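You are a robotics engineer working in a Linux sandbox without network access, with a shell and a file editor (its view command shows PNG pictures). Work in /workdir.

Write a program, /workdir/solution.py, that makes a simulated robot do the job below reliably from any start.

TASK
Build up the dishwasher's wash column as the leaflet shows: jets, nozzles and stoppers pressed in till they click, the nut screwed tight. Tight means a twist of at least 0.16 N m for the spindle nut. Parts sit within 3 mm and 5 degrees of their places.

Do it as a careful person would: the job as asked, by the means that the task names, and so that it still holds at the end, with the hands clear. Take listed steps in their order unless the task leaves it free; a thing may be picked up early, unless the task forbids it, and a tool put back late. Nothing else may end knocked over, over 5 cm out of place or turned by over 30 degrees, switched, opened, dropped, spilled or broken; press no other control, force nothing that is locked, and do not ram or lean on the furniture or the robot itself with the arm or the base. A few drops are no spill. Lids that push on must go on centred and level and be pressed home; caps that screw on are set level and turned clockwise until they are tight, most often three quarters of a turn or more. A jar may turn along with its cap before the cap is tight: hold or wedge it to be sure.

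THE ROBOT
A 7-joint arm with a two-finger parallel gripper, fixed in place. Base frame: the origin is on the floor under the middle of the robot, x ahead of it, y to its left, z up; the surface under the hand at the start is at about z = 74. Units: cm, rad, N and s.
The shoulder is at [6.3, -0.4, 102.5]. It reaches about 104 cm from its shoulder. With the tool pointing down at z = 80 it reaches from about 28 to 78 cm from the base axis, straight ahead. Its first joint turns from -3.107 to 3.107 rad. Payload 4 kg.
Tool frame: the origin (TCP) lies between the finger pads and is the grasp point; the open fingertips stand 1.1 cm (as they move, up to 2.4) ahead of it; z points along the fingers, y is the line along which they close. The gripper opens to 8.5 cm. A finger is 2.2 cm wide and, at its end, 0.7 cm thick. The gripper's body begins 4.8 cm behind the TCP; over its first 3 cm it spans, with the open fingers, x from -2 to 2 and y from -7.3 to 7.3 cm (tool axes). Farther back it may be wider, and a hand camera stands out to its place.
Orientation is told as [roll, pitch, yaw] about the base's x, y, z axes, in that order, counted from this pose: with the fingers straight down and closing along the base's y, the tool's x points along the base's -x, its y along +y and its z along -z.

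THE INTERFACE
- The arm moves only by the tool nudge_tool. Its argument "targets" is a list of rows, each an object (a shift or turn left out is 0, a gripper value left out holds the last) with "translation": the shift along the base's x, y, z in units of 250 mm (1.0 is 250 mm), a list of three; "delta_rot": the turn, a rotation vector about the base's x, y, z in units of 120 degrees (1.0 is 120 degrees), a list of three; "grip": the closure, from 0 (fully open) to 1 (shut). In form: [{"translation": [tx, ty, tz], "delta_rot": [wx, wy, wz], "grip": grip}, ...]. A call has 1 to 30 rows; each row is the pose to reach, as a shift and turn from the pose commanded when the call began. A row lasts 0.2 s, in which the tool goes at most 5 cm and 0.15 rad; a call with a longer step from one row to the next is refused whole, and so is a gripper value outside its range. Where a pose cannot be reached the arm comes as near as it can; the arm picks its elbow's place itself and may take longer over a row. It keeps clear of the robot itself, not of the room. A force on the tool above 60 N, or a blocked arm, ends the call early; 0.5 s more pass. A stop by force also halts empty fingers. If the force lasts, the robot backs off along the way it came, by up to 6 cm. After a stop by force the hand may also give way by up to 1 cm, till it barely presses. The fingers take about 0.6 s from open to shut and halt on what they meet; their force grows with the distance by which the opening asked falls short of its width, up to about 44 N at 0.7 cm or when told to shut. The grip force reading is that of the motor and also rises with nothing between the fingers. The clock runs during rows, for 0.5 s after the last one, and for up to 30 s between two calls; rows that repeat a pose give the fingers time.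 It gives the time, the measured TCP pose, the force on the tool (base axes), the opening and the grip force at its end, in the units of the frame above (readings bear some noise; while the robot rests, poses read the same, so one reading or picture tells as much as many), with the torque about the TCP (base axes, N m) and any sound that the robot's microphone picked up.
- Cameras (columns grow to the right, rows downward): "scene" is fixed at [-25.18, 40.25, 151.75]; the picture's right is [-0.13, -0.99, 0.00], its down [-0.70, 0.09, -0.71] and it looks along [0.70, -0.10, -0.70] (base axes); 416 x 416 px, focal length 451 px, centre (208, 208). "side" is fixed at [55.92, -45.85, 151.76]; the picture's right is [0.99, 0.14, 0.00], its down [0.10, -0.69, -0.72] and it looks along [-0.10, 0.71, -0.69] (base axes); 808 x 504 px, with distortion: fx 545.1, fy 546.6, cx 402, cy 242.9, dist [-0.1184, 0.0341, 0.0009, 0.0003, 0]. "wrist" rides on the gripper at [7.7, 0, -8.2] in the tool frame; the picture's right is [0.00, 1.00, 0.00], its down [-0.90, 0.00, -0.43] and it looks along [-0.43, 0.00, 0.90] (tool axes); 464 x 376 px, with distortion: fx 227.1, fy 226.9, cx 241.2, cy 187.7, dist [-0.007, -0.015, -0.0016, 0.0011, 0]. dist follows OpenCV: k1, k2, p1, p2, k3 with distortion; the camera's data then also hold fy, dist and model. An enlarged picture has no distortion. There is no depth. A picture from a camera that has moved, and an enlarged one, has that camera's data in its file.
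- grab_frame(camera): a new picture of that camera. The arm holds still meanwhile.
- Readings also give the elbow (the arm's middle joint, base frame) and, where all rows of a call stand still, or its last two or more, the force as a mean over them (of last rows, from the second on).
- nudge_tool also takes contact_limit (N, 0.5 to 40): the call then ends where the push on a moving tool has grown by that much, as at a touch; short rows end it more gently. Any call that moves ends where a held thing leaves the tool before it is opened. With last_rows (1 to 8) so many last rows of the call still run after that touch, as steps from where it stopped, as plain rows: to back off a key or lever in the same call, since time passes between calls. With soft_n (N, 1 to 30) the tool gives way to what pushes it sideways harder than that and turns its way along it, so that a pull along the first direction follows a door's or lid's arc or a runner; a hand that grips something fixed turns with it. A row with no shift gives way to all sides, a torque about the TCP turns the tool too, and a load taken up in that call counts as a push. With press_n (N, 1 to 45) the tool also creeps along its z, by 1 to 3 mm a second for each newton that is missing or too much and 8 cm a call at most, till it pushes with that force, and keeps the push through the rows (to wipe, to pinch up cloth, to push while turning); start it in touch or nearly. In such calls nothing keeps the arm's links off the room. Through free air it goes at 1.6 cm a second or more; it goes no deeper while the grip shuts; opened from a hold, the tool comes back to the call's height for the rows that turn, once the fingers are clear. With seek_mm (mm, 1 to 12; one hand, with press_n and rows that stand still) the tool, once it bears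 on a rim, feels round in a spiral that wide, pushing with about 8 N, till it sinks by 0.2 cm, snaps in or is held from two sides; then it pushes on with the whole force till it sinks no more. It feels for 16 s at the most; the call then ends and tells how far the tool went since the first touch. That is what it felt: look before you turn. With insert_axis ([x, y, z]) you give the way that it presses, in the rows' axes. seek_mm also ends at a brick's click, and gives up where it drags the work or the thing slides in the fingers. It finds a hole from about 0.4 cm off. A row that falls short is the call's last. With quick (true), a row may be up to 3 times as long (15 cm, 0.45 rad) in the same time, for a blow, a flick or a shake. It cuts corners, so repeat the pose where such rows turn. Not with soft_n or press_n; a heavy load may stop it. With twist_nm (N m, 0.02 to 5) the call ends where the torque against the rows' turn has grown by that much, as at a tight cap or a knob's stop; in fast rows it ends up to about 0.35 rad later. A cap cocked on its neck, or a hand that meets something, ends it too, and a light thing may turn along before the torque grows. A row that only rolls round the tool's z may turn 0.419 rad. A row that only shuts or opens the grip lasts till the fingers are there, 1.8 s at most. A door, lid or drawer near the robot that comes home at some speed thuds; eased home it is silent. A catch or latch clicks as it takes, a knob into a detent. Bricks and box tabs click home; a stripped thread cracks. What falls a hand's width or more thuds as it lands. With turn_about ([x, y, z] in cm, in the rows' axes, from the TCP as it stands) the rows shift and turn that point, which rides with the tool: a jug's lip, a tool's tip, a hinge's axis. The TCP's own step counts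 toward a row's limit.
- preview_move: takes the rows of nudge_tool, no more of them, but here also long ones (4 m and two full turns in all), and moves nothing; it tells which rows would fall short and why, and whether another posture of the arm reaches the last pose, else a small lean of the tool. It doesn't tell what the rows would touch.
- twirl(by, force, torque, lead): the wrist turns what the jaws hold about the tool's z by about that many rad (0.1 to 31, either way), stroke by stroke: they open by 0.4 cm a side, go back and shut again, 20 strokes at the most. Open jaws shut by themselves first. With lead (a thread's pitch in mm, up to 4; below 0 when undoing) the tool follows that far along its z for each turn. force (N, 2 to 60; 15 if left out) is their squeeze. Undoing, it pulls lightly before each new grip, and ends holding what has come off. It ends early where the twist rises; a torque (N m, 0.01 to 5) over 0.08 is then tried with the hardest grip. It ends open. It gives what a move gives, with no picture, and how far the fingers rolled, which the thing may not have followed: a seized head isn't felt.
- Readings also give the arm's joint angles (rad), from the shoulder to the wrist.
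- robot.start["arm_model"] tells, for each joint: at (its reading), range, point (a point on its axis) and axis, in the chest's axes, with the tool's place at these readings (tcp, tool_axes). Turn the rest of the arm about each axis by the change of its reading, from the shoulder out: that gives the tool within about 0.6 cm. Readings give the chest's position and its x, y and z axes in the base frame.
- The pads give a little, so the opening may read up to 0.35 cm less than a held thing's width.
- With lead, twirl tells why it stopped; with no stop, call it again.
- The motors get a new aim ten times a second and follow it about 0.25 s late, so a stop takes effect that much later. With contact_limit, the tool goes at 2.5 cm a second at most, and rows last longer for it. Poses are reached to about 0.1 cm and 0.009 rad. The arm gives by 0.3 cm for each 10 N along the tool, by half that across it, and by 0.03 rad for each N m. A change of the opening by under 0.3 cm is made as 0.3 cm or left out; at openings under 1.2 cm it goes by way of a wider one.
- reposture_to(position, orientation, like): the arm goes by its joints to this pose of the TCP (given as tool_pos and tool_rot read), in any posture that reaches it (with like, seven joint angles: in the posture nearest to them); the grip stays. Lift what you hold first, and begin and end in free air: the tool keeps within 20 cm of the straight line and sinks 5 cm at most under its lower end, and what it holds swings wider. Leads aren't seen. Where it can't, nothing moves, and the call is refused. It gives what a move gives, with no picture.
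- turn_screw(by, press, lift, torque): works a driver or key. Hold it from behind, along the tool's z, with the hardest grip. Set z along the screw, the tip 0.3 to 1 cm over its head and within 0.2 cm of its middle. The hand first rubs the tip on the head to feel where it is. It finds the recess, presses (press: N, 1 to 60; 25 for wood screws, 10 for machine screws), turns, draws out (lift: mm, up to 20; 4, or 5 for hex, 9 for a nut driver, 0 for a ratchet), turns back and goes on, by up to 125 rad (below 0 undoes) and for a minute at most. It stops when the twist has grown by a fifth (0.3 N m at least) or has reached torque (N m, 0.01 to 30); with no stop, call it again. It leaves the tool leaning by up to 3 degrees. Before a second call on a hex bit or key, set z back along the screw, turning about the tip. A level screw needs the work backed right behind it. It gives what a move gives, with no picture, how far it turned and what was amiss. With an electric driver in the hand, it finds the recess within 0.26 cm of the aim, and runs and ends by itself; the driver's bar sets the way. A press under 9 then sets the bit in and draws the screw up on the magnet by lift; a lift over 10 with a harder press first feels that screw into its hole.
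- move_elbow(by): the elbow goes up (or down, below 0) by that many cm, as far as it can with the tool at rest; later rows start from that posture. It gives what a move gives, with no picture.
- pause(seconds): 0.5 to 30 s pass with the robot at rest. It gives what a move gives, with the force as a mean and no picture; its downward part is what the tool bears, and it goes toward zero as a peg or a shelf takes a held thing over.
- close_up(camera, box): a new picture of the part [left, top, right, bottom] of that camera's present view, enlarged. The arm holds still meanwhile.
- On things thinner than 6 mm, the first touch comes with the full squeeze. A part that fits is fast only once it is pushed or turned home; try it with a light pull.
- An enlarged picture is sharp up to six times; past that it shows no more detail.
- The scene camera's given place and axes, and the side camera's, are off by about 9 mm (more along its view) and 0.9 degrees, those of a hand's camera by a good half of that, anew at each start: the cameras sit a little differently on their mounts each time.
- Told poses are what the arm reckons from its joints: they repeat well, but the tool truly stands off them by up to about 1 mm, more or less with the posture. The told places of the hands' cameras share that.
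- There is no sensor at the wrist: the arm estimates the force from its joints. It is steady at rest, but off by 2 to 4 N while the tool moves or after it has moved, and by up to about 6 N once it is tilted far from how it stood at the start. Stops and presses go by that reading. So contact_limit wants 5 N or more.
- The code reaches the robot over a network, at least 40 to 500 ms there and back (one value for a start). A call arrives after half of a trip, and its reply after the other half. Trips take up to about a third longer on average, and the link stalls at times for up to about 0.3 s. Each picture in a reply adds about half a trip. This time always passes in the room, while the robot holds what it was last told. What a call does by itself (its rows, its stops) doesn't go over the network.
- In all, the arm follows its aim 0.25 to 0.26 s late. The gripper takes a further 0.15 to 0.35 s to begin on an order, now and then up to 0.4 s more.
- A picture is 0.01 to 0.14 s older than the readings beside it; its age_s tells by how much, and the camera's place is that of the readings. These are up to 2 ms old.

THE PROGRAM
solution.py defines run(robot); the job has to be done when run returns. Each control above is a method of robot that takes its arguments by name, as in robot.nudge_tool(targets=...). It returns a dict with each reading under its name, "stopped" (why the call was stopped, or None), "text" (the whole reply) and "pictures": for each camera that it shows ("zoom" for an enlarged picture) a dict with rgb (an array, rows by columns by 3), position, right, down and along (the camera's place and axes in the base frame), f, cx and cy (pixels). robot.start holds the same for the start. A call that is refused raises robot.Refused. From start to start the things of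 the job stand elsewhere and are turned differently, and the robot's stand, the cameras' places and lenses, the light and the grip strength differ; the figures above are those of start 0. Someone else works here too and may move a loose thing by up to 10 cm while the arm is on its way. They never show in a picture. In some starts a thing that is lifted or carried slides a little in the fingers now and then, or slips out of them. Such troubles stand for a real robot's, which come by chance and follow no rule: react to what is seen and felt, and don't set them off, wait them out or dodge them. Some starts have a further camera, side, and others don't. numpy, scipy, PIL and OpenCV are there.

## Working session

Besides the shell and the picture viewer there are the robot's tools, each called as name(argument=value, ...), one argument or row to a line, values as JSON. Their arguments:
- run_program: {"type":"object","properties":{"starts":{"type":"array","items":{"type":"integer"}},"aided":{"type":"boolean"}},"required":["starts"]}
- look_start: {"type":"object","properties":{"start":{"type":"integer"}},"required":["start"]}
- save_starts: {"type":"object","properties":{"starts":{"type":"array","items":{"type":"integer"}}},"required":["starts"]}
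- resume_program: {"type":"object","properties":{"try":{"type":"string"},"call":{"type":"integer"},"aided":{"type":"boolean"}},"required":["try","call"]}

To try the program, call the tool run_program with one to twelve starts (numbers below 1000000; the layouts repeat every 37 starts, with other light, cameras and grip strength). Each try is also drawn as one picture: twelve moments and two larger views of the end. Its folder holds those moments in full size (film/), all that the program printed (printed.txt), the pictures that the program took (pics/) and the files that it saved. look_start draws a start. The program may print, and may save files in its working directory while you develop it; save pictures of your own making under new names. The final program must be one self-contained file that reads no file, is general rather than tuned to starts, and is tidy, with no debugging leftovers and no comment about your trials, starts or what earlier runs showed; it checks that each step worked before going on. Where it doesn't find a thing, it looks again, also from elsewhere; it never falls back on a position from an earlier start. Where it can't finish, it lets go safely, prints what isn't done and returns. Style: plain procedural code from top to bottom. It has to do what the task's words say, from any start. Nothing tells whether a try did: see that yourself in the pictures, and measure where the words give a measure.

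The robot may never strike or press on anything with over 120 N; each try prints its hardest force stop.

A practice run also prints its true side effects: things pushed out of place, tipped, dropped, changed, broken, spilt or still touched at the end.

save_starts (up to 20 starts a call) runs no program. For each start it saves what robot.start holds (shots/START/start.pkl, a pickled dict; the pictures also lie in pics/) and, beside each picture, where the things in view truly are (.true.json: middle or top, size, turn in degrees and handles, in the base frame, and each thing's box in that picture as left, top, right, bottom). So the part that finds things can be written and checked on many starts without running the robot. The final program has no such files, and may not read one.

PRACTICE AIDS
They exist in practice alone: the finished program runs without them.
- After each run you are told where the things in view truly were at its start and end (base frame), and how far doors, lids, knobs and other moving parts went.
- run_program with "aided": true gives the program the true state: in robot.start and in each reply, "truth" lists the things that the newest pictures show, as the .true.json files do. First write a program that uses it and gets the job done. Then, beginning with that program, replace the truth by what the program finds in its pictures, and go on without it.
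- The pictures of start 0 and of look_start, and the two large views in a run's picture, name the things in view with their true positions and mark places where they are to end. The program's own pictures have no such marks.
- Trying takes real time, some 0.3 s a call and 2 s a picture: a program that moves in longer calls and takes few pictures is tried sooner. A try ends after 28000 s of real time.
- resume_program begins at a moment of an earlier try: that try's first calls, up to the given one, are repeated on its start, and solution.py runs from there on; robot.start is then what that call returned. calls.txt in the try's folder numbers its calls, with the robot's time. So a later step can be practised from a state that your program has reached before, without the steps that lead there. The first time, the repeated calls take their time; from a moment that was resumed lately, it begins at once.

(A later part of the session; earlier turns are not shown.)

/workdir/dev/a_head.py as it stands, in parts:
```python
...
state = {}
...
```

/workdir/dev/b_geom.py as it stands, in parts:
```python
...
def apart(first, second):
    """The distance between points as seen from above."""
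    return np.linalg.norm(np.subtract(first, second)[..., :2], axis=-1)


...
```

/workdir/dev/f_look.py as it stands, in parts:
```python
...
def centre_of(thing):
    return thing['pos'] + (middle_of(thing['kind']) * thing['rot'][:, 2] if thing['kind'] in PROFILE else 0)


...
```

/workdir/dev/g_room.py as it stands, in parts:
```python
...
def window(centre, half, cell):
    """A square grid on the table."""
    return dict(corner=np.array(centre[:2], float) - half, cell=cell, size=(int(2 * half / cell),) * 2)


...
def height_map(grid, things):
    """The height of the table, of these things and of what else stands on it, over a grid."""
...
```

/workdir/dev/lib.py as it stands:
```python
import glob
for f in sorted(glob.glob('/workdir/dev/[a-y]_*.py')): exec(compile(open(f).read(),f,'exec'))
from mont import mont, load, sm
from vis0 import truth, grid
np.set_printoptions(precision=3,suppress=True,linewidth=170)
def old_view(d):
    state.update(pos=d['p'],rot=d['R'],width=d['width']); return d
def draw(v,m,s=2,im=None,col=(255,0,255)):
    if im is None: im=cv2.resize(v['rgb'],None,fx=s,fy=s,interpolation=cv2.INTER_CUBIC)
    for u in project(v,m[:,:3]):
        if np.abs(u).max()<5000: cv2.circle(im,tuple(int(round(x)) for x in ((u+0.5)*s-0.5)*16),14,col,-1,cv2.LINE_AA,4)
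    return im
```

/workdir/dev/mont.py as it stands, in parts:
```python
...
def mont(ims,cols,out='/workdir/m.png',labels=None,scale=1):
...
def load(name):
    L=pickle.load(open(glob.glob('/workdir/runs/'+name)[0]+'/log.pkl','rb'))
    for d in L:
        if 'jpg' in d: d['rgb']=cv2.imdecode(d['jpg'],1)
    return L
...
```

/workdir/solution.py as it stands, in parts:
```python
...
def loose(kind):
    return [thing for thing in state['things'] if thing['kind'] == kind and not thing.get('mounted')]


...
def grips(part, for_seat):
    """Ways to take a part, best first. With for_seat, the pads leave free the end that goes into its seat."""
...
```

```bash
cd /workdir/dev; cat > t37.py <<'E'
from lib import *
import pickle,sys
L=load(sys.argv[1]); S=[d for d in L if d['tag']=='state']
state.update(S[-1]['state']); state['clutter']=state['bulky']=S[-1]['clutter']
kind=sys.argv[2]
for p in loose(kind): print(centre_of(p),p['rot'][:,2],len(grips(p,True)),len(grips(p,False)),p.get('parked'),len(p.get('tried',[])))
ims=[]
for p in loose(kind):
    g=window(centre_of(p),10,0.05); h=height_map(g,state['things'])
    ims.append(cv2.applyColorMap(np.uint8(np.clip((h-74)*40,0,255)),cv2.COLORMAP_TURBO)[::-1,:,::-1])
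    for d in L:
        if d.get('ask') and d['ask'][0]==kind and apart(d['ask'][1],p['pos'])<2: ims.append(d['rgb'])
ims.append(L[-2]['rgb'])
mont(ims,3)
E
python3 t37.py 031_start15 nozzle
```

```text
[77.241  6.626 74.675] [-0.743 -0.669 -0.002] 0 0 None 0
```

View /workdir/m.png

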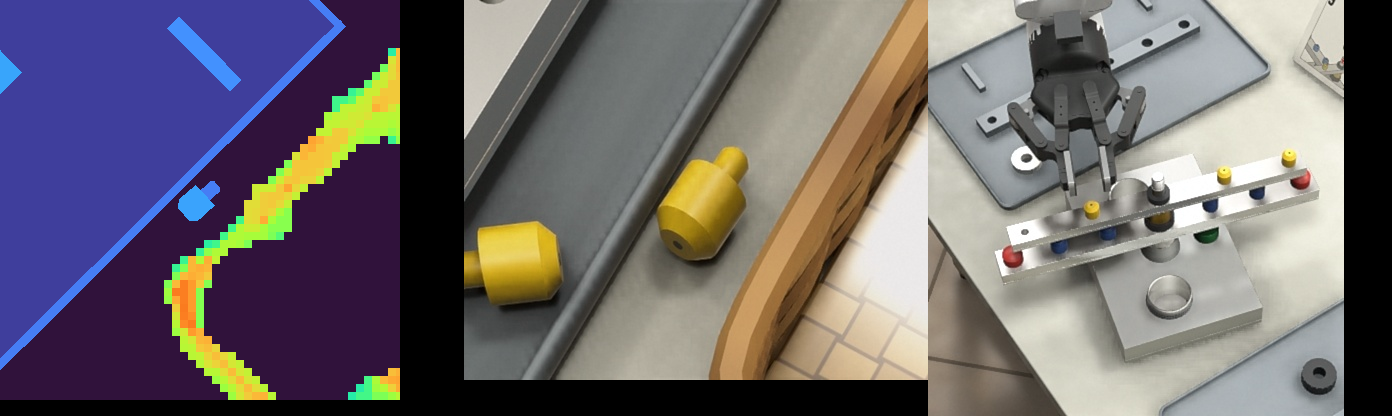

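```bash
cd /workdir/dev; wc -l [a-y]_*.py; cat k_work.py
```

```text
   66 a_head.py
   99 b_geom.py
  139 c_pic.py
  170 d_hand.py
   36 e_cal.py
   72 f_look.py
  158 g_room.py
   92 h_find.py
  220 i_survey.py
  247 j_grasp.py
  459 k_work.py
   81 m_run.py
 1839 total


# ---------------------------------------------------------------- looking after things

def screened_by(things, pos, rot):
    """A test for fit: which points of a thing at this pose lie under or behind these parts."""
    def hidden(view, points):
        rays, found = unit(points @ rot.T + pos - view['pos']), np.zeros(len(points), bool)
        for thing in things:
            if thing['kind'] in ARM:
                arm = ARM[thing['kind']]
                for z in thing['pos'][2] - [0, arm['depth']]:
                    local = (view['pos'] + rays * (z - view['pos'][2]) / rays[:, 2:] - thing['pos']) @ thing['rot']
                    found |= (np.abs(local[:, :2]) < [arm['length'] / 2 + 0.1, arm['width'] / 2 + 0.1]).all(1)
            else:
                found |= np.linalg.norm(np.cross(rays, centre_of(thing) - view['pos']), axis=1) < HOLD[thing['kind']][0] + 0.45
        return found

    return hidden


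def carried():
    """The held part in the base frame."""
    held = state['held']
    return dict(held, pos=state['pos'] + state['rot'] @ held['pos'], rot=state['rot'] @ held['rot'])


def plugs_seen(arm, view, yaw):
    """How much of their colours a view shows where an arm's plugs would be at this yaw, from 0 to 1."""
    spots = [(plug['kind'], project(view, arm['pos'] + turned(yaw * UP) @ plug['spot'] + 0.8 * UP)) for plug in riders(arm)]
    shares = [colour_mask(sample(view['smooth'], pixel[None, None]), kind).item() for kind, pixel in spots if in_picture(view, pixel)]
    return sum(shares) / max(len(shares), 2)


def refit_arm(arm, view, yaws):
    """A mounted arm's pose as a view shows it, tried from these yaws, and the share of its outline that is seen."""
    covers = [thing for thing in state['things'] if thing.get('mounted') and thing['pos'][2] > arm['pos'][2] - 0.1 and thing is not arm]
    now, trials = bearing(arm['rot'][:, 0]), []
    for yaw in yaws:
        turn_arm_model(arm, yaw)
        hidden = screened_by(covers + ([carried()] if state['held'] else []), arm['pos'], arm['rot'])
        trials.append(fit([view], arm['kind'], arm['pos'], arm['rot'], [0.06, 0.06, 0.03, 0.004, 0.004, 0.1], (8, 5, 3, 2, 2), hidden=hidden))
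    turn_arm_model(arm, now)
    return max(trials, key=lambda trial: trial[2] + 0.5 * plugs_seen(arm, view, bearing(trial[1][:, 0])))


def sight_arms():
    """Looks at the mounted arms from above and notes how they are turned."""
    arms = mounted('rinse arm') + mounted('wash arm')
    view = look_at(arms[0]['pos'], 24)
    if not view:
        raise Setback('the arms cannot be looked at')
    for arm in arms:
        edges, turns = outline(arm['kind'], None), np.radians(np.arange(-180, 180))
        yaws = bearing(arm['rot'][:, 0]) + turns
        scores = np.tile([best_shift(view, placed(edges, arm['pos'], turned(yaw * UP)), 2)[1] for yaw in yaws[:180]], 2)
        scores += [0.3 * plugs_seen(arm, view, yaw) - 0.003 * abs(turn) for yaw, turn in zip(yaws, turns)]
        tops = [index for index in np.argsort(-scores) if scores[index] == scores.take(range(index - 2, index + 3), mode='wrap').max()]
        _, rot, share = refit_arm(arm, view, yaws[tops[:6]])
        if share < 0.3 and arm is arms[0]:
            raise Setback(f'the {arm["kind"]} is not seen on the spindle')
        turn_arm_model(arm, bearing((rot if share > 0.3 else arms[0]['rot'])[:, 0]))


def swing(arm, yaw):
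    """Turns a mounted arm to a yaw, with one of its ends between the fingers."""
    sight_arms()
    path, width = swing_path(arm, yaw), ARM[arm['kind']]['width']
    if not path:
        raise Setback(f'the {arm["kind"]} cannot be turned')
    pos, rot = path[0]
    travel(pos + 4 * UP, rot, width + 1.6)
    expect(move(pos, step=0.5, contact_limit=8))
    set_width(width + 0.15)
    expect(follow(path[1:]))
    settle(*path[-1])
    set_width(width + 1.6)
    shift(4 * UP)
    turn_arm_model(arm, yaw)
    sight_arms()


def turn_to(arm, yaw):
    """The least turn that lays an arm along this yaw."""
    return wrap(2 * (yaw - bearing(arm['rot'][:, 0]))) / 2


def align_arms():
    """Turns the mounted arms to lie along and across the base. Returns whether they do."""
    arms = mounted('wash arm') + mounted('rinse arm')
    for _ in range(12):
        sight_arms()
        crooked = [arm for arm in arms if abs(turn_to(arm, proper_yaw(arm['kind']))) > 0.011]
        if not crooked:
            return True
        arm, other = crooked[0], arms[crooked[0] is arms[0]]
        turn = turn_to(arm, proper_yaw(arm['kind']))
        aside = turn_to(other, bearing(arm['rot'][:, 0]) + np.clip(turn / 2, -0.4, 0.4) + np.pi / 2)
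        options = [(arm, turn), (arm, turn - np.copysign(np.pi, turn))] + [(other, aside)] * int(abs(aside) > 0.1) + [(arm, turn / 2), (arm, turn / 4)]
        for which, angle in options:
            if swing_path(which, bearing(which['rot'][:, 0]) + angle):
                swing(which, bearing(which['rot'][:, 0]) + angle)
                break
    return False


def lose(part):
    """Notes that a part is no longer where it was thought to be."""
    state['things'] = others(part)
    state['last seen'].append((part['kind'], centre_of(part)))


def search(kind):
    """Looks for missing parts: round the places where they were last seen and, if none is at hand, all over the table."""
    while state['last seen']:
        lost, place = state['last seen'].pop()
        count, place = missing(lost), np.r_[place[:2], min(place[2], state['table'] + 1) if apart(place, state['column']['pos']) > 12 else place[2]]
        for span in (14, 30):
            view = look_at(place, span) if missing(lost) == count else None
            for fallen in (False, True):
                if view and missing(lost) == count:
                    find_in([view], lost, fallen, tries=2)
        found = examine(lost, place, 0.0, []) if missing(lost) == count and lost not in ARM else None
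        state['things'] += [found] if found else []
    for radius, spread in ((58, 1.04), (44, 1.3), (52, 1.43)):
        if not loose(kind):
            views = survey(azimuth(state['column']['pos']), spread, radius)
            for fallen in (False, True):
                find_in(views, kind, fallen, tries=4)
    if not loose(kind):
        raise Unfinished(f'no {kind} is to be found')


# ---------------------------------------------------------------- taking and laying down

def at_height(part, height, view):
    """The part, slid along the view's line of sight till its centre is at this height. One picture tells distance poorly."""
    sight = centre_of(part) - view['pos']
    return dict(part, pos=part['pos'] + sight * (height - centre_of(part)[2]) / sight[2])


def refit_loose(part, reach):
    """A part as a picture from here shows it near its known place, or None if it doesn't lie there like that."""
    kind, view = part['kind'], picture_of(centre_of(part), 18 if part['kind'] in ARM else 8)
    offset = match(view, kind, part['pos'], part['rot'], reach)[0]
    pos, rot, share = fit([view], kind, part['pos'], part['rot'], [reach, reach, 0.2, 0.01, 0.01, 0.1], (7, 5, 3, 2, 2), shifts=[offset])
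    return at_height(dict(part, pos=pos, rot=rot), centre_of(part)[2], view) if share > 0.45 else None


def sight_held():
    """The held part as a picture shows it in the base frame, the share of its outline that is seen, and the picture."""
    part = carried()
    kind, view = part['kind'], picture_of(centre_of(part), 12 if part['kind'] in ARM else 3.5 + 1.5 * HOLD[part['kind']][0])
    part = dict(part, pos=state['pos'] + state['rot'] @ (state['as seen'] or state['held'])['pos'], rot=carried()['rot'])
    trials = [fit([view], kind, part['pos'], part['rot'], [0.3, 0.05, 0.3, 0.002, 0.1, 0.002], (7, 5, 3, 2, 2), state['rot'], shifts)
              for shifts in (None, [match(view, kind, part['pos'], part['rot'], 1.2)[0]])]
    pos, rot, share = trials[int(trials[1][2] > trials[0][2] + 0.05)]
    return dict(part, pos=pos, rot=rot), share, view


def in_fingers(part):
    return in_hand(part, state['pos'], state['rot'], part['width'])


def touch_down(grip, pos):
    """Lowers the open fingers till they touch the ground. Returns by how much that is higher than was thought."""
    ground = pos[2] + grip['floor'] - grip['pos'][2] + (tip_reach(grip['opening']) - tip_reach(grip['held']['width'])) * abs(grip['rot'][2, 2])
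    expect(move(np.r_[pos[:2], ground + 0.4], step=0.5, contact_limit=8))
    touched = shift(-0.75 * UP, step=0.08, contact_limit=5)['stopped']
    if state['pos'][2] > ground + 0.28:
        raise Setback('a finger met something')
    return state['pos'][2] - ground if touched else 0.0


def take(grip):
    """Picks a part up. It is looked at once more from just above, and again when the fingers have shut."""
    part, rot, width = grip['part'], grip['rot'], grip['held']['width']
    part.update(tried=part.get('tried', []) + [rot], parked=part.get('parked') and not part.get('tried'))
    travel(grip['pos'] + 3.5 * UP, rot, grip['opening'])
    seen = refit_loose(part, 1.0)
    if not seen:
        lose(part)
        raise Setback(f'the {part["kind"]} is not where it was')
    moved, turn = centre_of(seen) - centre_of(part), turn_between(part['rot'], seen['rot'])[2]
    part.update(seen)
    if np.linalg.norm(moved) > 0.4 or abs(turn) > 0.1:
        part['tried'].pop()
        raise Setback(f'the {part["kind"]} has moved')
    pos = centre_of(part) + turned(turn * UP) @ (grip['pos'] + moved - centre_of(part))
    rot = turned(turn * UP) @ rot
    settle(pos + 3 * UP, rot)
    if grip['pos'][2] - grip['floor'] < 0.12:
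        rise = touch_down(grip, pos) * UP
        pos, part['pos'] = pos + rise, part['pos'] + rise
    else:
        expect(move(pos, step=0.5, contact_limit=8))
    settle(pos, rot)
    set_width(0)
    if not (width - 0.45 if grip['for_seat'] else 0.5 * width) < state['width'] < width + 0.4:
        set_width(grip['opening'])
        lose(part)
        raise Setback(f'the fingers missed the {part["kind"]}')
    state['things'], state['held'] = others(part), in_hand(part, state['pos'], state['rot'], state['width'] + 0.1)
    if grip['for_seat']:
        seen, _, view = sight_held()
        state['held'], state['as seen'] = in_fingers(at_height(seen, centre_of(part)[2], view)), in_fingers(seen)
    expect(shift(3 * UP, step=1.5))


def check_width():
    if state['width'] < state['held']['width'] - 0.5:
        raise Setback(f'the {state["held"]["kind"]} has left the fingers')


def check_hold():
    """Makes sure by a picture that the held part sits in the fingers as before; if it does not, notes how it sits now."""
    seen, share, _ = sight_held()
    now, before = in_fingers(seen), state['as seen']
    slide, sight = centre_of(now) - centre_of(before), unit(centre_of(before) - CAMERA)
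    if np.linalg.norm(slide - 0.7 * (slide @ sight) * sight) > 0.1 or abs(upright_lean(now) - upright_lean(before)) > 0.08:
        state['held'] = dict(now, pos=now['pos'] + centre_of(state['held']) - centre_of(before))
        state['as seen'] = now if share > 0.3 else None
        raise Setback(f'the {now["kind"]} has slid in the fingers')


def let_go(rise=3.5):
    """Opens the fingers a little and lifts them. Returns the part as it was let go."""
    part = carried()
    set_width(part['width'] + 0.9)
    state['held'] = state['as seen'] = None
    shift(rise * UP, step=2)
    return dict(kind=part['kind'], pos=part['pos'], rot=part['rot'])


def park():
    """Lays the held part down on a clear place, and looks at how it has come to rest."""
    way = parking(state['held'], parking_places(), room_map(state['things'], 0.8))
    if not way:
        raise Unfinished(f'there is no place to lay the {state["held"]["kind"]} down')
    travel(way['pos'] + 2 * UP, way['rot'])
    shift(-2.5 * UP, step=0.2, contact_limit=5)
    shift(0.1 * UP)
    part = let_go()
    found = examine(part['kind'], centre_of(part), bearing(part['rot'][:, 0]), [])
    if found:
        state['things'].append(dict(found, parked=True))
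    else:
        lose(part)


# ---------------------------------------------------------------- mounting

def mouth(seat):
    """How far over its seat a part begins to go in."""
    kind = seat['kind']
    if on_spindle(kind):
        return state['column']['pos'][2] + SPINDLE_HEIGHT - seat['pos'][2] + (ARM[kind]['depth'] if kind in ARM else 0)
    return -PROFILE[kind][0][1] if kind in PLUGS else WELL_DEPTH


def sight_hole(seat):
    """Where a hole of a mounted arm is, seen in a picture from here, so that the errors of hand and camera drop out."""
    arm = seat['mounted']
    turns = np.array([0, -0.15, 0.15, -0.3, 0.3, -0.5, 0.5, -0.75, 0.75, -1.0, 1.0]) / abs(seat['spot'][0])
    pos, rot, share = refit_arm(arm, picture_of(seat['pos'], 13), bearing(arm['rot'][:, 0]) + turns)
    if share < 0.6:
        sight_arms()
        raise Setback(f'the {arm["kind"]} has turned')
    turn_arm_model(arm, bearing(rot[:, 0]))
    seat['pos'] = arm['pos'] + arm['rot'] @ seat['spot']
    return pos + rot @ seat['spot']


def feel_in(way):
    """Lowers the held part into its well or onto the spindle, and feels round where it meets a rim or the spindle's shoulder.

    Returns the hand's position with the part on its seat, or None if it has not gone in.
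    """
    seat, rot, kind = way['seat'], way['rot'], way['seat']['kind']
    over = seat['pos'] - rot @ state['held']['pos'] + (mouth(seat) + 1.5) * UP
    enough = mouth(seat) - 0.18 if kind == 'nut' else min(way['short'] + 1.5, mouth(seat) - 0.8)
    travel(over, rot)
    for ahead, aside in ((0, 0), (0, 0), (0.35, 0), (-0.35, 0), (0, 0.35), (0, -0.35)):
        check_hold()
        pos = seat['pos'] - rot @ state['held']['pos'] + ahead * flat(heading_of(rot)) + aside * rot[:, 1]
        settle(pos + (mouth(seat) + 0.5) * UP, rot)
        if not shift(-min(1.5, mouth(seat)) * UP, step=0.2, contact_limit=7)['stopped']:
            move(pos + (way['short'] or -0.6) * UP, step=0.5, contact_limit=7)
        for spiral in (3, 2):
            if state['pos'][2] > pos[2] + enough:
                act('nudge_tool', targets=[{}] * 2, press_n=8, seek_mm=spiral, insert_axis=[0, 0, -1])
        check_width()
        if state['pos'][2] < pos[2] + max(enough, mouth(seat) - 0.8):
            return pos
        move(np.r_[state['pos'][:2], over[2]], rot)
    return None


def bear_on(seat, offsets):
    """Moves the hand by these offsets while it pushes on an arm. Returns how high it would stand if the arm did not give."""
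    pos, rot = state['aim']
    expect(follow([(pos + offset, rot) for offset in offsets]))
    state['aim'] = pos + offsets[-1], rot
    return state['pos'][2] + ARM[seat['mounted']['kind']]['give'] * seat['spot'][0] ** 2 * state['reply']['force'][2]


def slide_in(way):
    """Sets the held plug down short of its hole, and draws it along the arm till it drops in.

    The push keeps the arm from spinning away. Returns the hand's position with the plug on its seat, or None.
    """
    seat, rot = way['seat'], way['rot']
    over = seat['pos'] - rot @ state['held']['pos'] + (mouth(seat) + 1.5) * UP
    travel(over, rot)
    for aside in (0, 0, 0.15, -0.15, 0.3, -0.3):
        check_hold()
        pos = sight_hole(seat) - rot @ state['held']['pos']
        outward = unit(seat['mounted']['rot'] @ seat['spot'])
        start = pos - 0.5 * outward + aside * np.cross(UP, outward)
        settle(start + (mouth(seat) + 0.5) * UP, rot)
        if move(start + (mouth(seat) - sag(seat) - 0.7) * UP, step=0.2, contact_limit=6)['stopped']:
            before, past = bear_on(seat, [-0.12 * UP, -0.25 * UP]), (pos - state['pos']) @ outward
            draw = [(past + 0.45) * share * outward for share in np.arange(1, 8) / 7]
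            after = bear_on(seat, draw + [(past + back) * outward - depth * UP for back, depth in ((0.45, 0.1), (0.4, 0.2), (0.25, 0.25), (0.1, 0.25))])
            check_width()
            if 'snap' in state['heard'] or after < before - 0.15:
                return pos
        shift(1.5 * UP, step=0.3)
        move(np.r_[state['pos'][:2], over[2]], rot)
    return None


def press():
    """Pushes straight down, harder and harder, till a plug clicks home. Returns whether it did."""
    pos, rot = state['aim']
    for depth in np.arange(0.8, 3.7, 0.35):
        if 'snap' in state['heard'] or state['reply']['force'][2] > 36 or move(pos - depth * UP, rot, step=0.2)['stopped']:
            break
        state['aim'] = pos - depth * UP, rot
    return 'snap' in state['heard']


def sits(seat, reach=0.3, slant=0.09):
    """Whether a picture from here, or else one from above, shows a part upright on this seat."""
    def sunk(_, points):
        return seat['pos'][2] + points[:, 2] < state['column']['pos'][2]

    kind = seat['kind']
    for look in (picture_of, look_at):
        view = look(centre_of(seat), 20 if kind in ARM else 8)
        for shifts in (None, [match(view, kind, seat['pos'], seat['rot'], 0.4)[0]]) if view else []:
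            pos, rot, share = fit([view], kind, seat['pos'], seat['rot'], [0.08, 0.08, 0.3, 0.05, 0.05, 0.05], (9, 7, 5, 3, 2), shifts=shifts, hidden=sunk)
            if share > 0.35 and np.linalg.norm(pos - seat['pos']) < reach and rot[2, 2] > np.cos(slant):
                return True
    return False


def press_with_fingertips(plug):
    """Presses a plug home that was left standing in its hole."""
    arm, height = plug['mounted'], max(z for _, z in PROFILE[plug['kind']]) + tip_reach(0)
    sight_arms()
    rot = min((attitude(bearing(arm['rot'][:, 0]) + turn) for turn in np.pi / 2 * np.arange(4)), key=lambda rot: effort(plug['pos'] + height * UP, rot))
    travel(plug['pos'] + (height + 2) * UP, rot, 0)
    top = sight_hole(plug) + height * UP
    if not sits(plug, 0.7, 0.3):
        lose(plug)
        return
    travel(top + UP, rot, 0)
    settle(top + UP, rot)
    shift(-2.7 * UP, step=0.2, contact_limit=7)
    plug['standing'] = not press()
    move(top + 0.3 * UP, rot, step=0.3)
    shift(3 * UP)


def tighten(seat):
    """Screws the nut down till the twist has risen twice running. The hand starts with the nut between its fingers."""
    level, rises = state['held']['pos'][2], 0
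    state['held'] = state['as seen'] = None
    for _ in range(14):
        stopped = act('twirl', by=2 * np.pi, force=25, torque=NUT_TWIST, lead=NUT_PITCH)['stopped']
        rises = rises + 1 if stopped and 'torque' in stopped else 0
        if rises == 2:
            break
        settle(np.r_[seat['pos'][:2], max(state['pos'][2], seat['pos'][2] + level)], attitude(heading_of(state['rot'])))
    set_width(5)
    shift(4 * UP)
    return rises == 2 and sits(seat)


def put_on_seat(way):
    """Mounts the held part, and notes it as mounted once that is checked."""
    seat, kind = way['seat'], way['seat']['kind']
    state['heard'] = ''
    pos = slide_in(way) if kind in PLUGS else feel_in(way)
    if pos is None:
        park()
        return
    if kind == 'nut':
        done = tighten(seat)
    elif kind in PLUGS:
        seat['standing'], done = not press(), True
        move(pos + way['short'] * UP, way['rot'], step=0.25)
        let_go()
    else:
        shift(0.1 * UP)
        let_go()
        done = sits(seat)
    if done:
        state['things'].append(seat)
    else:
        lose(seat)
    if done and kind in ARM:
        sight_arms()


def regain():
    """After a setback: notes whether the part is still held, and lifts the hand clear."""
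    if state['held'] and state['width'] < state['held']['width'] - 0.5:
        lose(carried())
        state['held'] = state['as seen'] = None
    shift(3 * UP, step=1.5)
    if state.pop('fell short', False):
        straighten_arm()


def fetch(kind):
    """Takes a part of this kind, or first swings an arm out of the way of that."""
    search(kind)
    grip, arm, yaw = plan(kind)
    if not grip:
        raise Unfinished(f'the {kind} lies where the hand cannot take it')
    if arm:
        swing(arm, yaw)
    else:
        take(grip)


def mount(kind):
    """Finds a part of this kind, and keeps at it till it is mounted."""
    count, setbacks = len(mounted(kind)), 0
    for _ in range(30):
        standing = [plug for plug in mounted(kind) if plug.get('standing')]
        try:
            if standing:
                press_with_fingertips(standing[0])
            elif len(mounted(kind)) > count:
                return
            elif not state['held']:
                setbacks = 0
                fetch(kind)
            elif state['as seen'] and setbacks < 3 and (way := seating(state['held'], seat_maps(kind))):
                put_on_seat(way)
            else:
                park()
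        except Setback:
            setbacks += 1
            regain()
    raise Unfinished(f'the {kind} could not be mounted')
```

```bash
cd /workdir/dev; cat j_grasp.py; cat m_run.py
```

```text
# ---------------------------------------------------------------- planning

def mounted(kind):
    return [thing for thing in state['things'] if thing['kind'] == kind and thing.get('mounted')]


def loose(kind):
    return [thing for thing in state['things'] if thing['kind'] == kind and not thing.get('mounted')]


def on_spindle(kind):
    return kind in (*TWO_SIDED, *ARM)


def proper_yaw(kind):
    return bearing(state['column']['rot'][:, 0]) + (np.pi / 2 if kind == 'rinse arm' else 0)


def seats(kind):
    """The free places for a part of this kind, each told as the part would be once it is mounted there."""
    base = mounted(PLUGS[kind][0])[0] if kind in PLUGS else state['column']
    if kind in PLUGS:
        spots = [(side * x, 0, 0) for x in PLUGS[kind][1] for side in (-1, 1)]
    elif on_spindle(kind):
        stack = sum(len(mounted(other)) * thickness for other, thickness in THICKNESS.items())
        spots = [(0, 0, BOSS_HEIGHT + stack + (ARM[kind]['depth'] if kind in ARM else 0))]
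    else:
        spots = [(*BUNG_WELL, 0)] if kind == 'bung' else [(*well, -WELL_DEPTH) for well in CUP_WELLS]
    places = [dict(kind=kind, pos=base['pos'] + base['rot'] @ spot, rot=turned(proper_yaw(kind) * UP), mounted=base, spot=np.array(spot, float)) for spot in spots]
    return [place for place in places if all(np.linalg.norm(place['pos'] - other['pos']) > 1 for other in mounted(kind))]


def riders(arm):
    return [thing for thing in state['things'] if thing.get('mounted') is arm]


def turn_arm_model(arm, yaw):
    """Notes that a mounted arm, with what is pressed into it, stands at this yaw."""
    arm['rot'] = turned(yaw * UP)
    for plug in riders(arm):
        plug['pos'] = arm['pos'] + arm['rot'] @ plug['spot']


def contacts(part, for_seat):
    """Ways for the pads to meet a part: the hand's heading, the width between them, and the points at which they touch."""
    kind, axis = part['kind'], part['rot'][:, 2]
    radius, low, high = HOLD[kind][:3]
    line = part['pos'] + np.outer(np.linspace(low, high, 7)[1:-1], axis)
    if kind in ARM:
        return [(bearing(side * part['rot'][:, 0]), 2 * radius, line + x * part['rot'][:, 0]) for side in (-1, 1) for x in (0, -3.5, 3.5, -7, 7)]
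    if abs(axis[2]) > 0.98:
        return [(heading, 2 * radius, line) for heading in np.arange(24) * np.pi / 12]
    ways, corners = [(bearing(side * axis), 2 * radius, line) for side in (-1, 1)], np.vstack(solids_of(part))
    for heading in [] if for_seat else bearing(axis) + np.arange(48) * np.pi / 24:
        across = corners @ flat(heading + np.pi / 2)
        ends = np.array([corners[across < across.min() + 0.03].mean(0), corners[across > across.max() - 0.03].mean(0)])
        if abs(np.sin(heading - bearing(axis))) > 0.1 and np.ptp(across) > 0.88 * np.linalg.norm(ends[1] - ends[0]):
            ways.append((heading, np.ptp(across), ends))
    return ways


def in_hand(part, pos, rot, width):
    """The part in the frame of a hand at this pose. The pads set it straight if it lies nearly square to them."""
    held = dict(kind=part['kind'], pos=(part['pos'] - pos) @ rot, rot=rot.T @ part['rot'], width=width)
    if abs(held['rot'][1, 2]) < 0.21:
        centre, axis, across = centre_of(held) * [1, 0, 1], unit(held['rot'][:, 2] * [1, 0, 1]), np.array([0.0, 1.0, 0.0])
        held['rot'] = np.stack([np.cross(across, axis), across, axis], 1)
        held['pos'] = held['pos'] + centre - centre_of(held)
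    return held


def upright_lean(held):
    """The hand's lean at which the held part stands upright."""
    return np.arctan2(held['rot'][0, 2], -held['rot'][2, 2])


def finger_points(width, opening, lean):
    return np.vstack([underside(width, lean)[0], underside(opening, lean)[0]])


def effort(pos, rot):
    return max(strain(pos, rot), strain(pos + 6 * UP, rot))


def grips(part, for_seat):
    """Ways to take a part, best first. With for_seat, the pads leave free the end that goes into its seat."""
    kind, things, grid = part['kind'], others(part), window(centre_of(part), 12 if part['kind'] in ARM else 8, 0.05)
    fine, coarse = height_map(grid, things), room_map(things, 0.8)
    maps = [(gap, cv2.dilate(fine, disc(grid, margin)), cost) for gap, margin, cost in ((0.7, 0.35, 0), (0.4, 0.2, 0.15), (0.22, 0.1, 0.4))]
    slides, lifts, found = np.arange(-12, 13) * 0.1, np.arange(40) * 0.1, []
    for heading, width, line in contacts(part, for_seat):
        tip = tip_reach(width)
        for lean in np.radians([-30, -20, -15, -10, -5, 0, 10, 20, 30, 45, 60] if len(line) > 2 else [-15, 0, 20, 40]):
            rot = attitude(heading, lean)
            start = line.mean(0) - tip * rot[:, 2]
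            held, load = in_hand(part, start, rot, width), effort(start, rot)
            if load >= 1 or for_seat and not can_stand(held):
                continue
            doubt = sum(np.linalg.norm(turn_between(rot, tried)) < 0.3 for tried in part.get('tried', []))
            body = 0.5 - headroom(state['room'], coarse, underside(width + 1.4, lean)[1] @ rot.T + start)
            corners = lattice([-PAD_HALF_WIDTH, PAD_HALF_WIDTH], [0], [tip - 3.75, tip]) @ rot.T
            for gap, heights, cost in maps:
                starts = start + np.outer(slides, flat(heading))
                floor = -headroom(grid, heights, finger_points(width, width + 2 * gap, lean) @ rot.T + starts[:, None])
                poses = starts[:, None] + (np.maximum(floor + 0.05, body)[:, None] + lifts)[..., None] * UP
                x, _, z = np.moveaxis((line - poses[:, :, None]) @ rot, -1, 0)
                depth = np.clip(np.minimum(tip - z, PAD_HALF_WIDTH - np.abs(x)), -0.1, 0.7)
                depth = depth.mean(-1) if len(line) > 2 else 0.5 * depth.min(-1) + 0.2 * depth.max(-1)
                costs = np.interp(depth, [0.07, 0.08, 0.15, 0.35, 0.7], [99, 3, 1.6, 0.5, 0]) + 0.15 * np.abs(x.mean(-1)) + 0.03 * np.abs(tip - 1.1 - z.mean(-1))
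                if for_seat:
                    spare = ((poses[:, :, None] + corners - part['pos']) @ part['rot'][:, 2]).min(-1) - HOLD[kind][3]
                    costs += np.interp(spare, [-0.41, -0.4, -0.01, 0, 0.15], [99, 1.1, 0.8, 0.25, 0]) + 99 * (kind == 'nut') * (np.abs(x.mean(-1)) > 0.05)
                best = np.unravel_index(costs.argmin(), costs.shape)
                if costs[best] < 9:
                    found.append(dict(part=part, pos=poses[best], rot=rot, opening=width + 2 * gap, held=in_hand(part, poses[best], rot, width),
                                      floor=starts[best[0], 2] + floor[best[0]],
                                      cost=costs[best] + cost + 0.8 * doubt + 0.6 * load ** 2 + 0.5 * abs(lean) + 0.1 * apart(line.mean(0), centre_of(part))))
    return sorted(found, key=lambda grip: grip['cost'])


def can_stand(held):
    """Whether the hand can lean so that the held part stands upright; for the nut it must not lean at all."""
    lean = upright_lean(held)
    return abs(held['rot'][1, 2]) < 0.1 and (abs(lean) < 0.06 if held['kind'] == 'nut' else -0.75 < lean < 1.55)


def seat_maps(kind):
    """The free seats for a kind, each with the height maps that the fingers and the rest of the hand have to clear there."""
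    things = [thing for thing in state['things'] if not (on_spindle(kind) and thing['kind'] == 'spindle')]
    coarse, found = room_map(things, 0.6), []
    for seat in seats(kind):
        grid = window(seat['pos'], 12 if kind in ARM else 8, 0.1)
        found.append((seat, grid, cv2.dilate(height_map(grid, things), disc(grid, 0.2)), coarse))
    return found


def sag(seat):
    """How far a seat sinks under a push, since the arms rock on the spindle."""
    return ARM[PLUGS[seat['kind']][0]]['rock'] * abs(seat['spot'][0]) if seat['kind'] in PLUGS else 0.0


def seating(held, maps):
    """The best way to put the held part on a free seat, or None. It tells the hand's attitude, and how far short of the seat it has to stop."""
    kind, lean, found = held['kind'], upright_lean(held), []
    fingers, body = finger_points(held['width'], held['width'] + 0.8, lean), underside(held['width'] + 0.8, lean)[1]
    for seat, grid, fine, coarse in maps if can_stand(held) else []:
        for heading in proper_yaw(kind) + np.arange(0, 2 * np.pi, np.pi if kind in ARM else np.pi / 18):
            rot = attitude(heading, lean)
            pos = seat['pos'] - rot @ held['pos']
            load = max(effort(pos, rot), strain(pos + (10 if on_spindle(kind) else 3) * UP, rot))
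            if load >= 1:
                continue
            room = headroom(state['room'], coarse, body @ rot.T + pos) - sag(seat) - 0.2
            short = max(0, -room, -headroom(grid, fine, fingers @ rot.T + pos))
            if on_spindle(kind) and abs(held['pos'][0]) < 3:
                short = max(short, state['column']['pos'][2] + SPINDLE_HEIGHT - pos[2] - 4.4 * np.cos(lean))
            if short <= HOLD[kind][4] and not (kind in PLUGS and room < 0):
                turn = abs(wrap(heading - azimuth(pos)))
                found.append(dict(seat=seat, rot=rot, short=short, cost=0.8 * load ** 2 + 0.1 * short + 0.15 * max(0, 2 - room) + 0.05 * turn))
    return min(found, key=lambda way: way['cost'], default=None)


def parking_places():
    """Clear places on the trays' floors, the handiest first."""
    room, level = state['room'], state['table'] + TRAY_FLOOR
    clear = cv2.distanceTransform(np.uint8(np.abs(room_map(state['things'], 0) - level) < 0.1), cv2.DIST_L2, 5) * room['cell']
    y, x = np.indices(room['size']) * room['cell'] + (room['corner'] - SHOULDER[:2])[::-1, None, None]
    score = np.where(clear > 2, np.minimum(clear, 4.2) + 10 - np.maximum(np.abs(np.hypot(x, y) - 52), 8) / 6 + 0.01 * clear, 0).astype(np.float32)
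    return [place for place, _ in peaks(score, room, level, 0, 3)][:4]


def parking(held, places, heights):
    """The best way to lay the held part down so that it can be taken better: upright, or else a plug on its side."""
    kind, found = held['kind'], []
    corners = np.vstack(solids_of(held))
    for lean in np.r_[np.radians([-25, -10, 0, 15, 30, 45, 60]), np.clip(upright_lean(held), -0.45, 1.05)]:
        fingers, body = finger_points(held['width'], held['width'] + 1.0, lean), underside(held['width'] + 1.0, lean)[1]
        for place in places:
            for heading in azimuth(place) + np.arange(-5, 6) * 0.5:
                rot = attitude(heading, lean)
                pos = place - rot @ centre_of(held)
                pos[2] = place[2] - (corners @ rot[2]).min()
                drop = max(0, place[2] - pos[2] - (fingers @ rot[2]).min(), 0.5 - headroom(state['room'], heights, body @ rot.T + pos))
                axis, load = rot @ held['rot'][:, 2], effort(pos, rot)
                tilt = np.arccos(np.clip(abs(axis[2]) if kind in TWO_SIDED else axis[2], -1, 1))
                lying = abs(tilt - np.pi / 2) + 0.3 * max(0, abs(wrap(bearing(axis) - azimuth(place))) - 0.8)
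                miss = min(4 * tilt + 0.1, lying) if kind in COLOURED else min(tilt, lying + 1)
                if load < 1 and drop < 0.8:
                    found.append(dict(pos=pos + drop * UP, rot=rot, cost=2 * miss + drop + 0.6 * load ** 2 + 0.3 * abs(lean)
                                      + 0.01 * apart(place, state['pos']) + 0.02 * max(0, apart(place, SHOULDER) - 58)))
    return min(found, key=lambda way: way['cost'], default=None)


def swing_path(arm, yaw):
    """The hand's poses for turning a mounted arm to this yaw by one of its ends, or None if it cannot be done."""
    now, kind, found = bearing(arm['rot'][:, 0]), arm['kind'], []
    heights, width = room_map(others(arm, *riders(arm)), 0.8), ARM[kind]['width']
    hand = np.vstack(underside(width + 1.6, 0))
    angles = np.linspace(now, now + wrap(yaw - now), int(abs(wrap(yaw - now)) / 0.06) + 2)
    if any(headroom(state['room'], state['clutter'], arm['pos'] + np.outer([-17, -13, 13, 17], flat(angle))) < 2.5 for angle in angles):
        return None
    for end in (0, np.pi):
        for facing in (0, np.pi):
            path = [(arm['pos'] + (ARM[kind]['length'] / 2 - 4) * flat(angle + end) + (tip_reach(width) - 0.8 * ARM[kind]['depth']) * UP,
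                     attitude(angle + end + facing)) for angle in angles]
            load = max(effort(*pose) for pose in path)
            if load < 1 and all(headroom(state['room'], heights, hand @ rot.T + pos) > 0.3 for pos, rot in path):
                found.append((load, path))
    return min(found, key=lambda way: way[0], default=(0, None))[1]


def best_grip(parts, for_seat, dearest):
    """The best grip on one of these parts, either to mount it or to lay it down elsewhere; None if there is none."""
    options = sorted((grip for part in parts for grip in grips(part, for_seat) if grip['cost'] < dearest), key=lambda grip: grip['cost'])
    best, least = None, np.inf
    if options:
        maps, places, heights = seat_maps(parts[0]['kind']), parking_places(), room_map(state['things'], 0.8)
        for grip in options[:60 if for_seat else 25]:
            way = grip['cost'] < least - 0.3 and (seating(grip['held'], maps) if for_seat else parking(grip['held'], places, heights))
            if way and grip['cost'] + way['cost'] < least:
                best, least = dict(grip, way=way, for_seat=for_seat), grip['cost'] + way['cost']
    return best


def plan(kind):
    """How to go on with a kind of part: a grip, and the arm that has to be swung first, if any, with its new yaw.

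    A sure grip that leads to the seat comes first, then laying a part down where it is better to take, then any grip.
    """
    arms = [arm for name in ARM for arm in mounted(name)][::-1]
    awkward = [part for part in loose(kind) if not part.get('parked') and kind not in ARM]
    for parts, for_seat, dearest in ((loose(kind), True, 1.45), (awkward, False, 2.0), (loose(kind), True, 9), (loose(kind), False, 9)):
        grip = best_grip(parts, for_seat, dearest)
        if grip:
            return grip, None, None
        for turn in np.radians([30, -30, 60, -60, 90, -90]) if parts else []:
            for arm in arms:
                now = bearing(arm['rot'][:, 0])
                if swing_path(arm, now + turn):
                    turn_arm_model(arm, now + turn)
                    grip = best_grip(parts, for_seat, dearest)
                    turn_arm_model(arm, now)
                    if grip:
                        return grip, arm, now + turn
    return None, None, None


# ---------------------------------------------------------------- the job

def get_bearings():
    """Finds the column, calibrates the hand's camera on it, and finds the trays and the parts."""
    scene = act('grab_frame', camera='scene')['pictures']['scene']
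    middle = scene['position'] + scene['along'] * (state['table'] - scene['position'][2]) / scene['along'][2]
    note_lens(act('grab_frame', camera='wrist')['pictures']['wrist'])
    if abs(state['reply']['joint angles'][2]) > 0.3:
        straighten_arm()
    move(np.r_[state['pos'][:2], max(state['pos'][2], state['table'] + 36)])
    edges = outline('column', None)
    for radius in (58, 48, 53):
        views = survey(azimuth(middle), 1.04, radius)
        finds = spot(views, window(middle, 44, 0.4), edges[edges[:, 2] == 0], state['table'] + BLOCK[2], np.radians(np.arange(0, 360, 4)), 0.35, 5)
        column = finds and dict(kind='column', pos=finds[0][1], rot=turned(finds[0][2] * UP))
        if column:
            trios = [stereo_views(azimuth(column['pos']) + turn) for turn in (-0.6, 0, 0.6)]
            if calibrate(column, views):
                break
    else:
        raise Unfinished('the base is not to be found')
    state.update(column=column, things=[column, dict(column, kind='spindle')])
    views = [corrected(view, state['camera error']) for view in views]
    points = np.vstack([stereo_points([corrected(view, state['camera error']) for view in trio]) for trio in trios])
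    for kind in TRAY:
        tray = find_tray(views, kind)
        state['things'] += [tray] if tray else []
    map_clutter(points)
    for kind in COUNT:
        find_in(views, kind)
        map_clutter(points)


def persist(step):
    """Does a step, and takes it up anew after a setback."""
    for _ in range(3):
        try:
            return step()
        except Setback as setback:
            trouble = setback
            regain()
    raise Unfinished(str(trouble))


def build():
    persist(get_bearings)
    for kind in LEAFLET:
        mount(kind)
    if not persist(align_arms):
        raise Unfinished('the arms are not in line with the base')


def withdraw():
    """Lays down what the hand holds, and lifts it clear."""
    if state['held']:
        try:
            persist(park)
        except Unfinished:
            shift(-30 * UP, step=0.4, contact_limit=7)
            let_go()
    move(np.r_[state['pos'][:2], max(state['pos'][2], state['table'] + 25)], contact_limit=15)


def prepare(robot):
    state.update({'robot': robot, 'offsets': [np.zeros(3)], 'camera error': np.zeros(6), 'heard': '', 'table': 74.0,
                  'room': window(SHOULDER, 110, 0.4), 'things': [], 'last seen': [], 'held': None, 'as seen': None})
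    state['clutter'] = np.full(state['room']['size'], state['table'] + 20, np.float32)
    take_readings(robot.start)


def run(robot):
    prepare(robot)
    try:
        build()
        print('The wash column is built up.')
    except (Unfinished, Setback) as trouble:
        left = {kind: COUNT[kind] - sum(not part.get('standing') for part in mounted(kind)) for kind in LEAFLET}
        print(f'Not done: {trouble}. Still to be mounted:', ', '.join(f'{count} x {kind}' for kind, count in left.items() if count) or 'nothing')
    withdraw()
```

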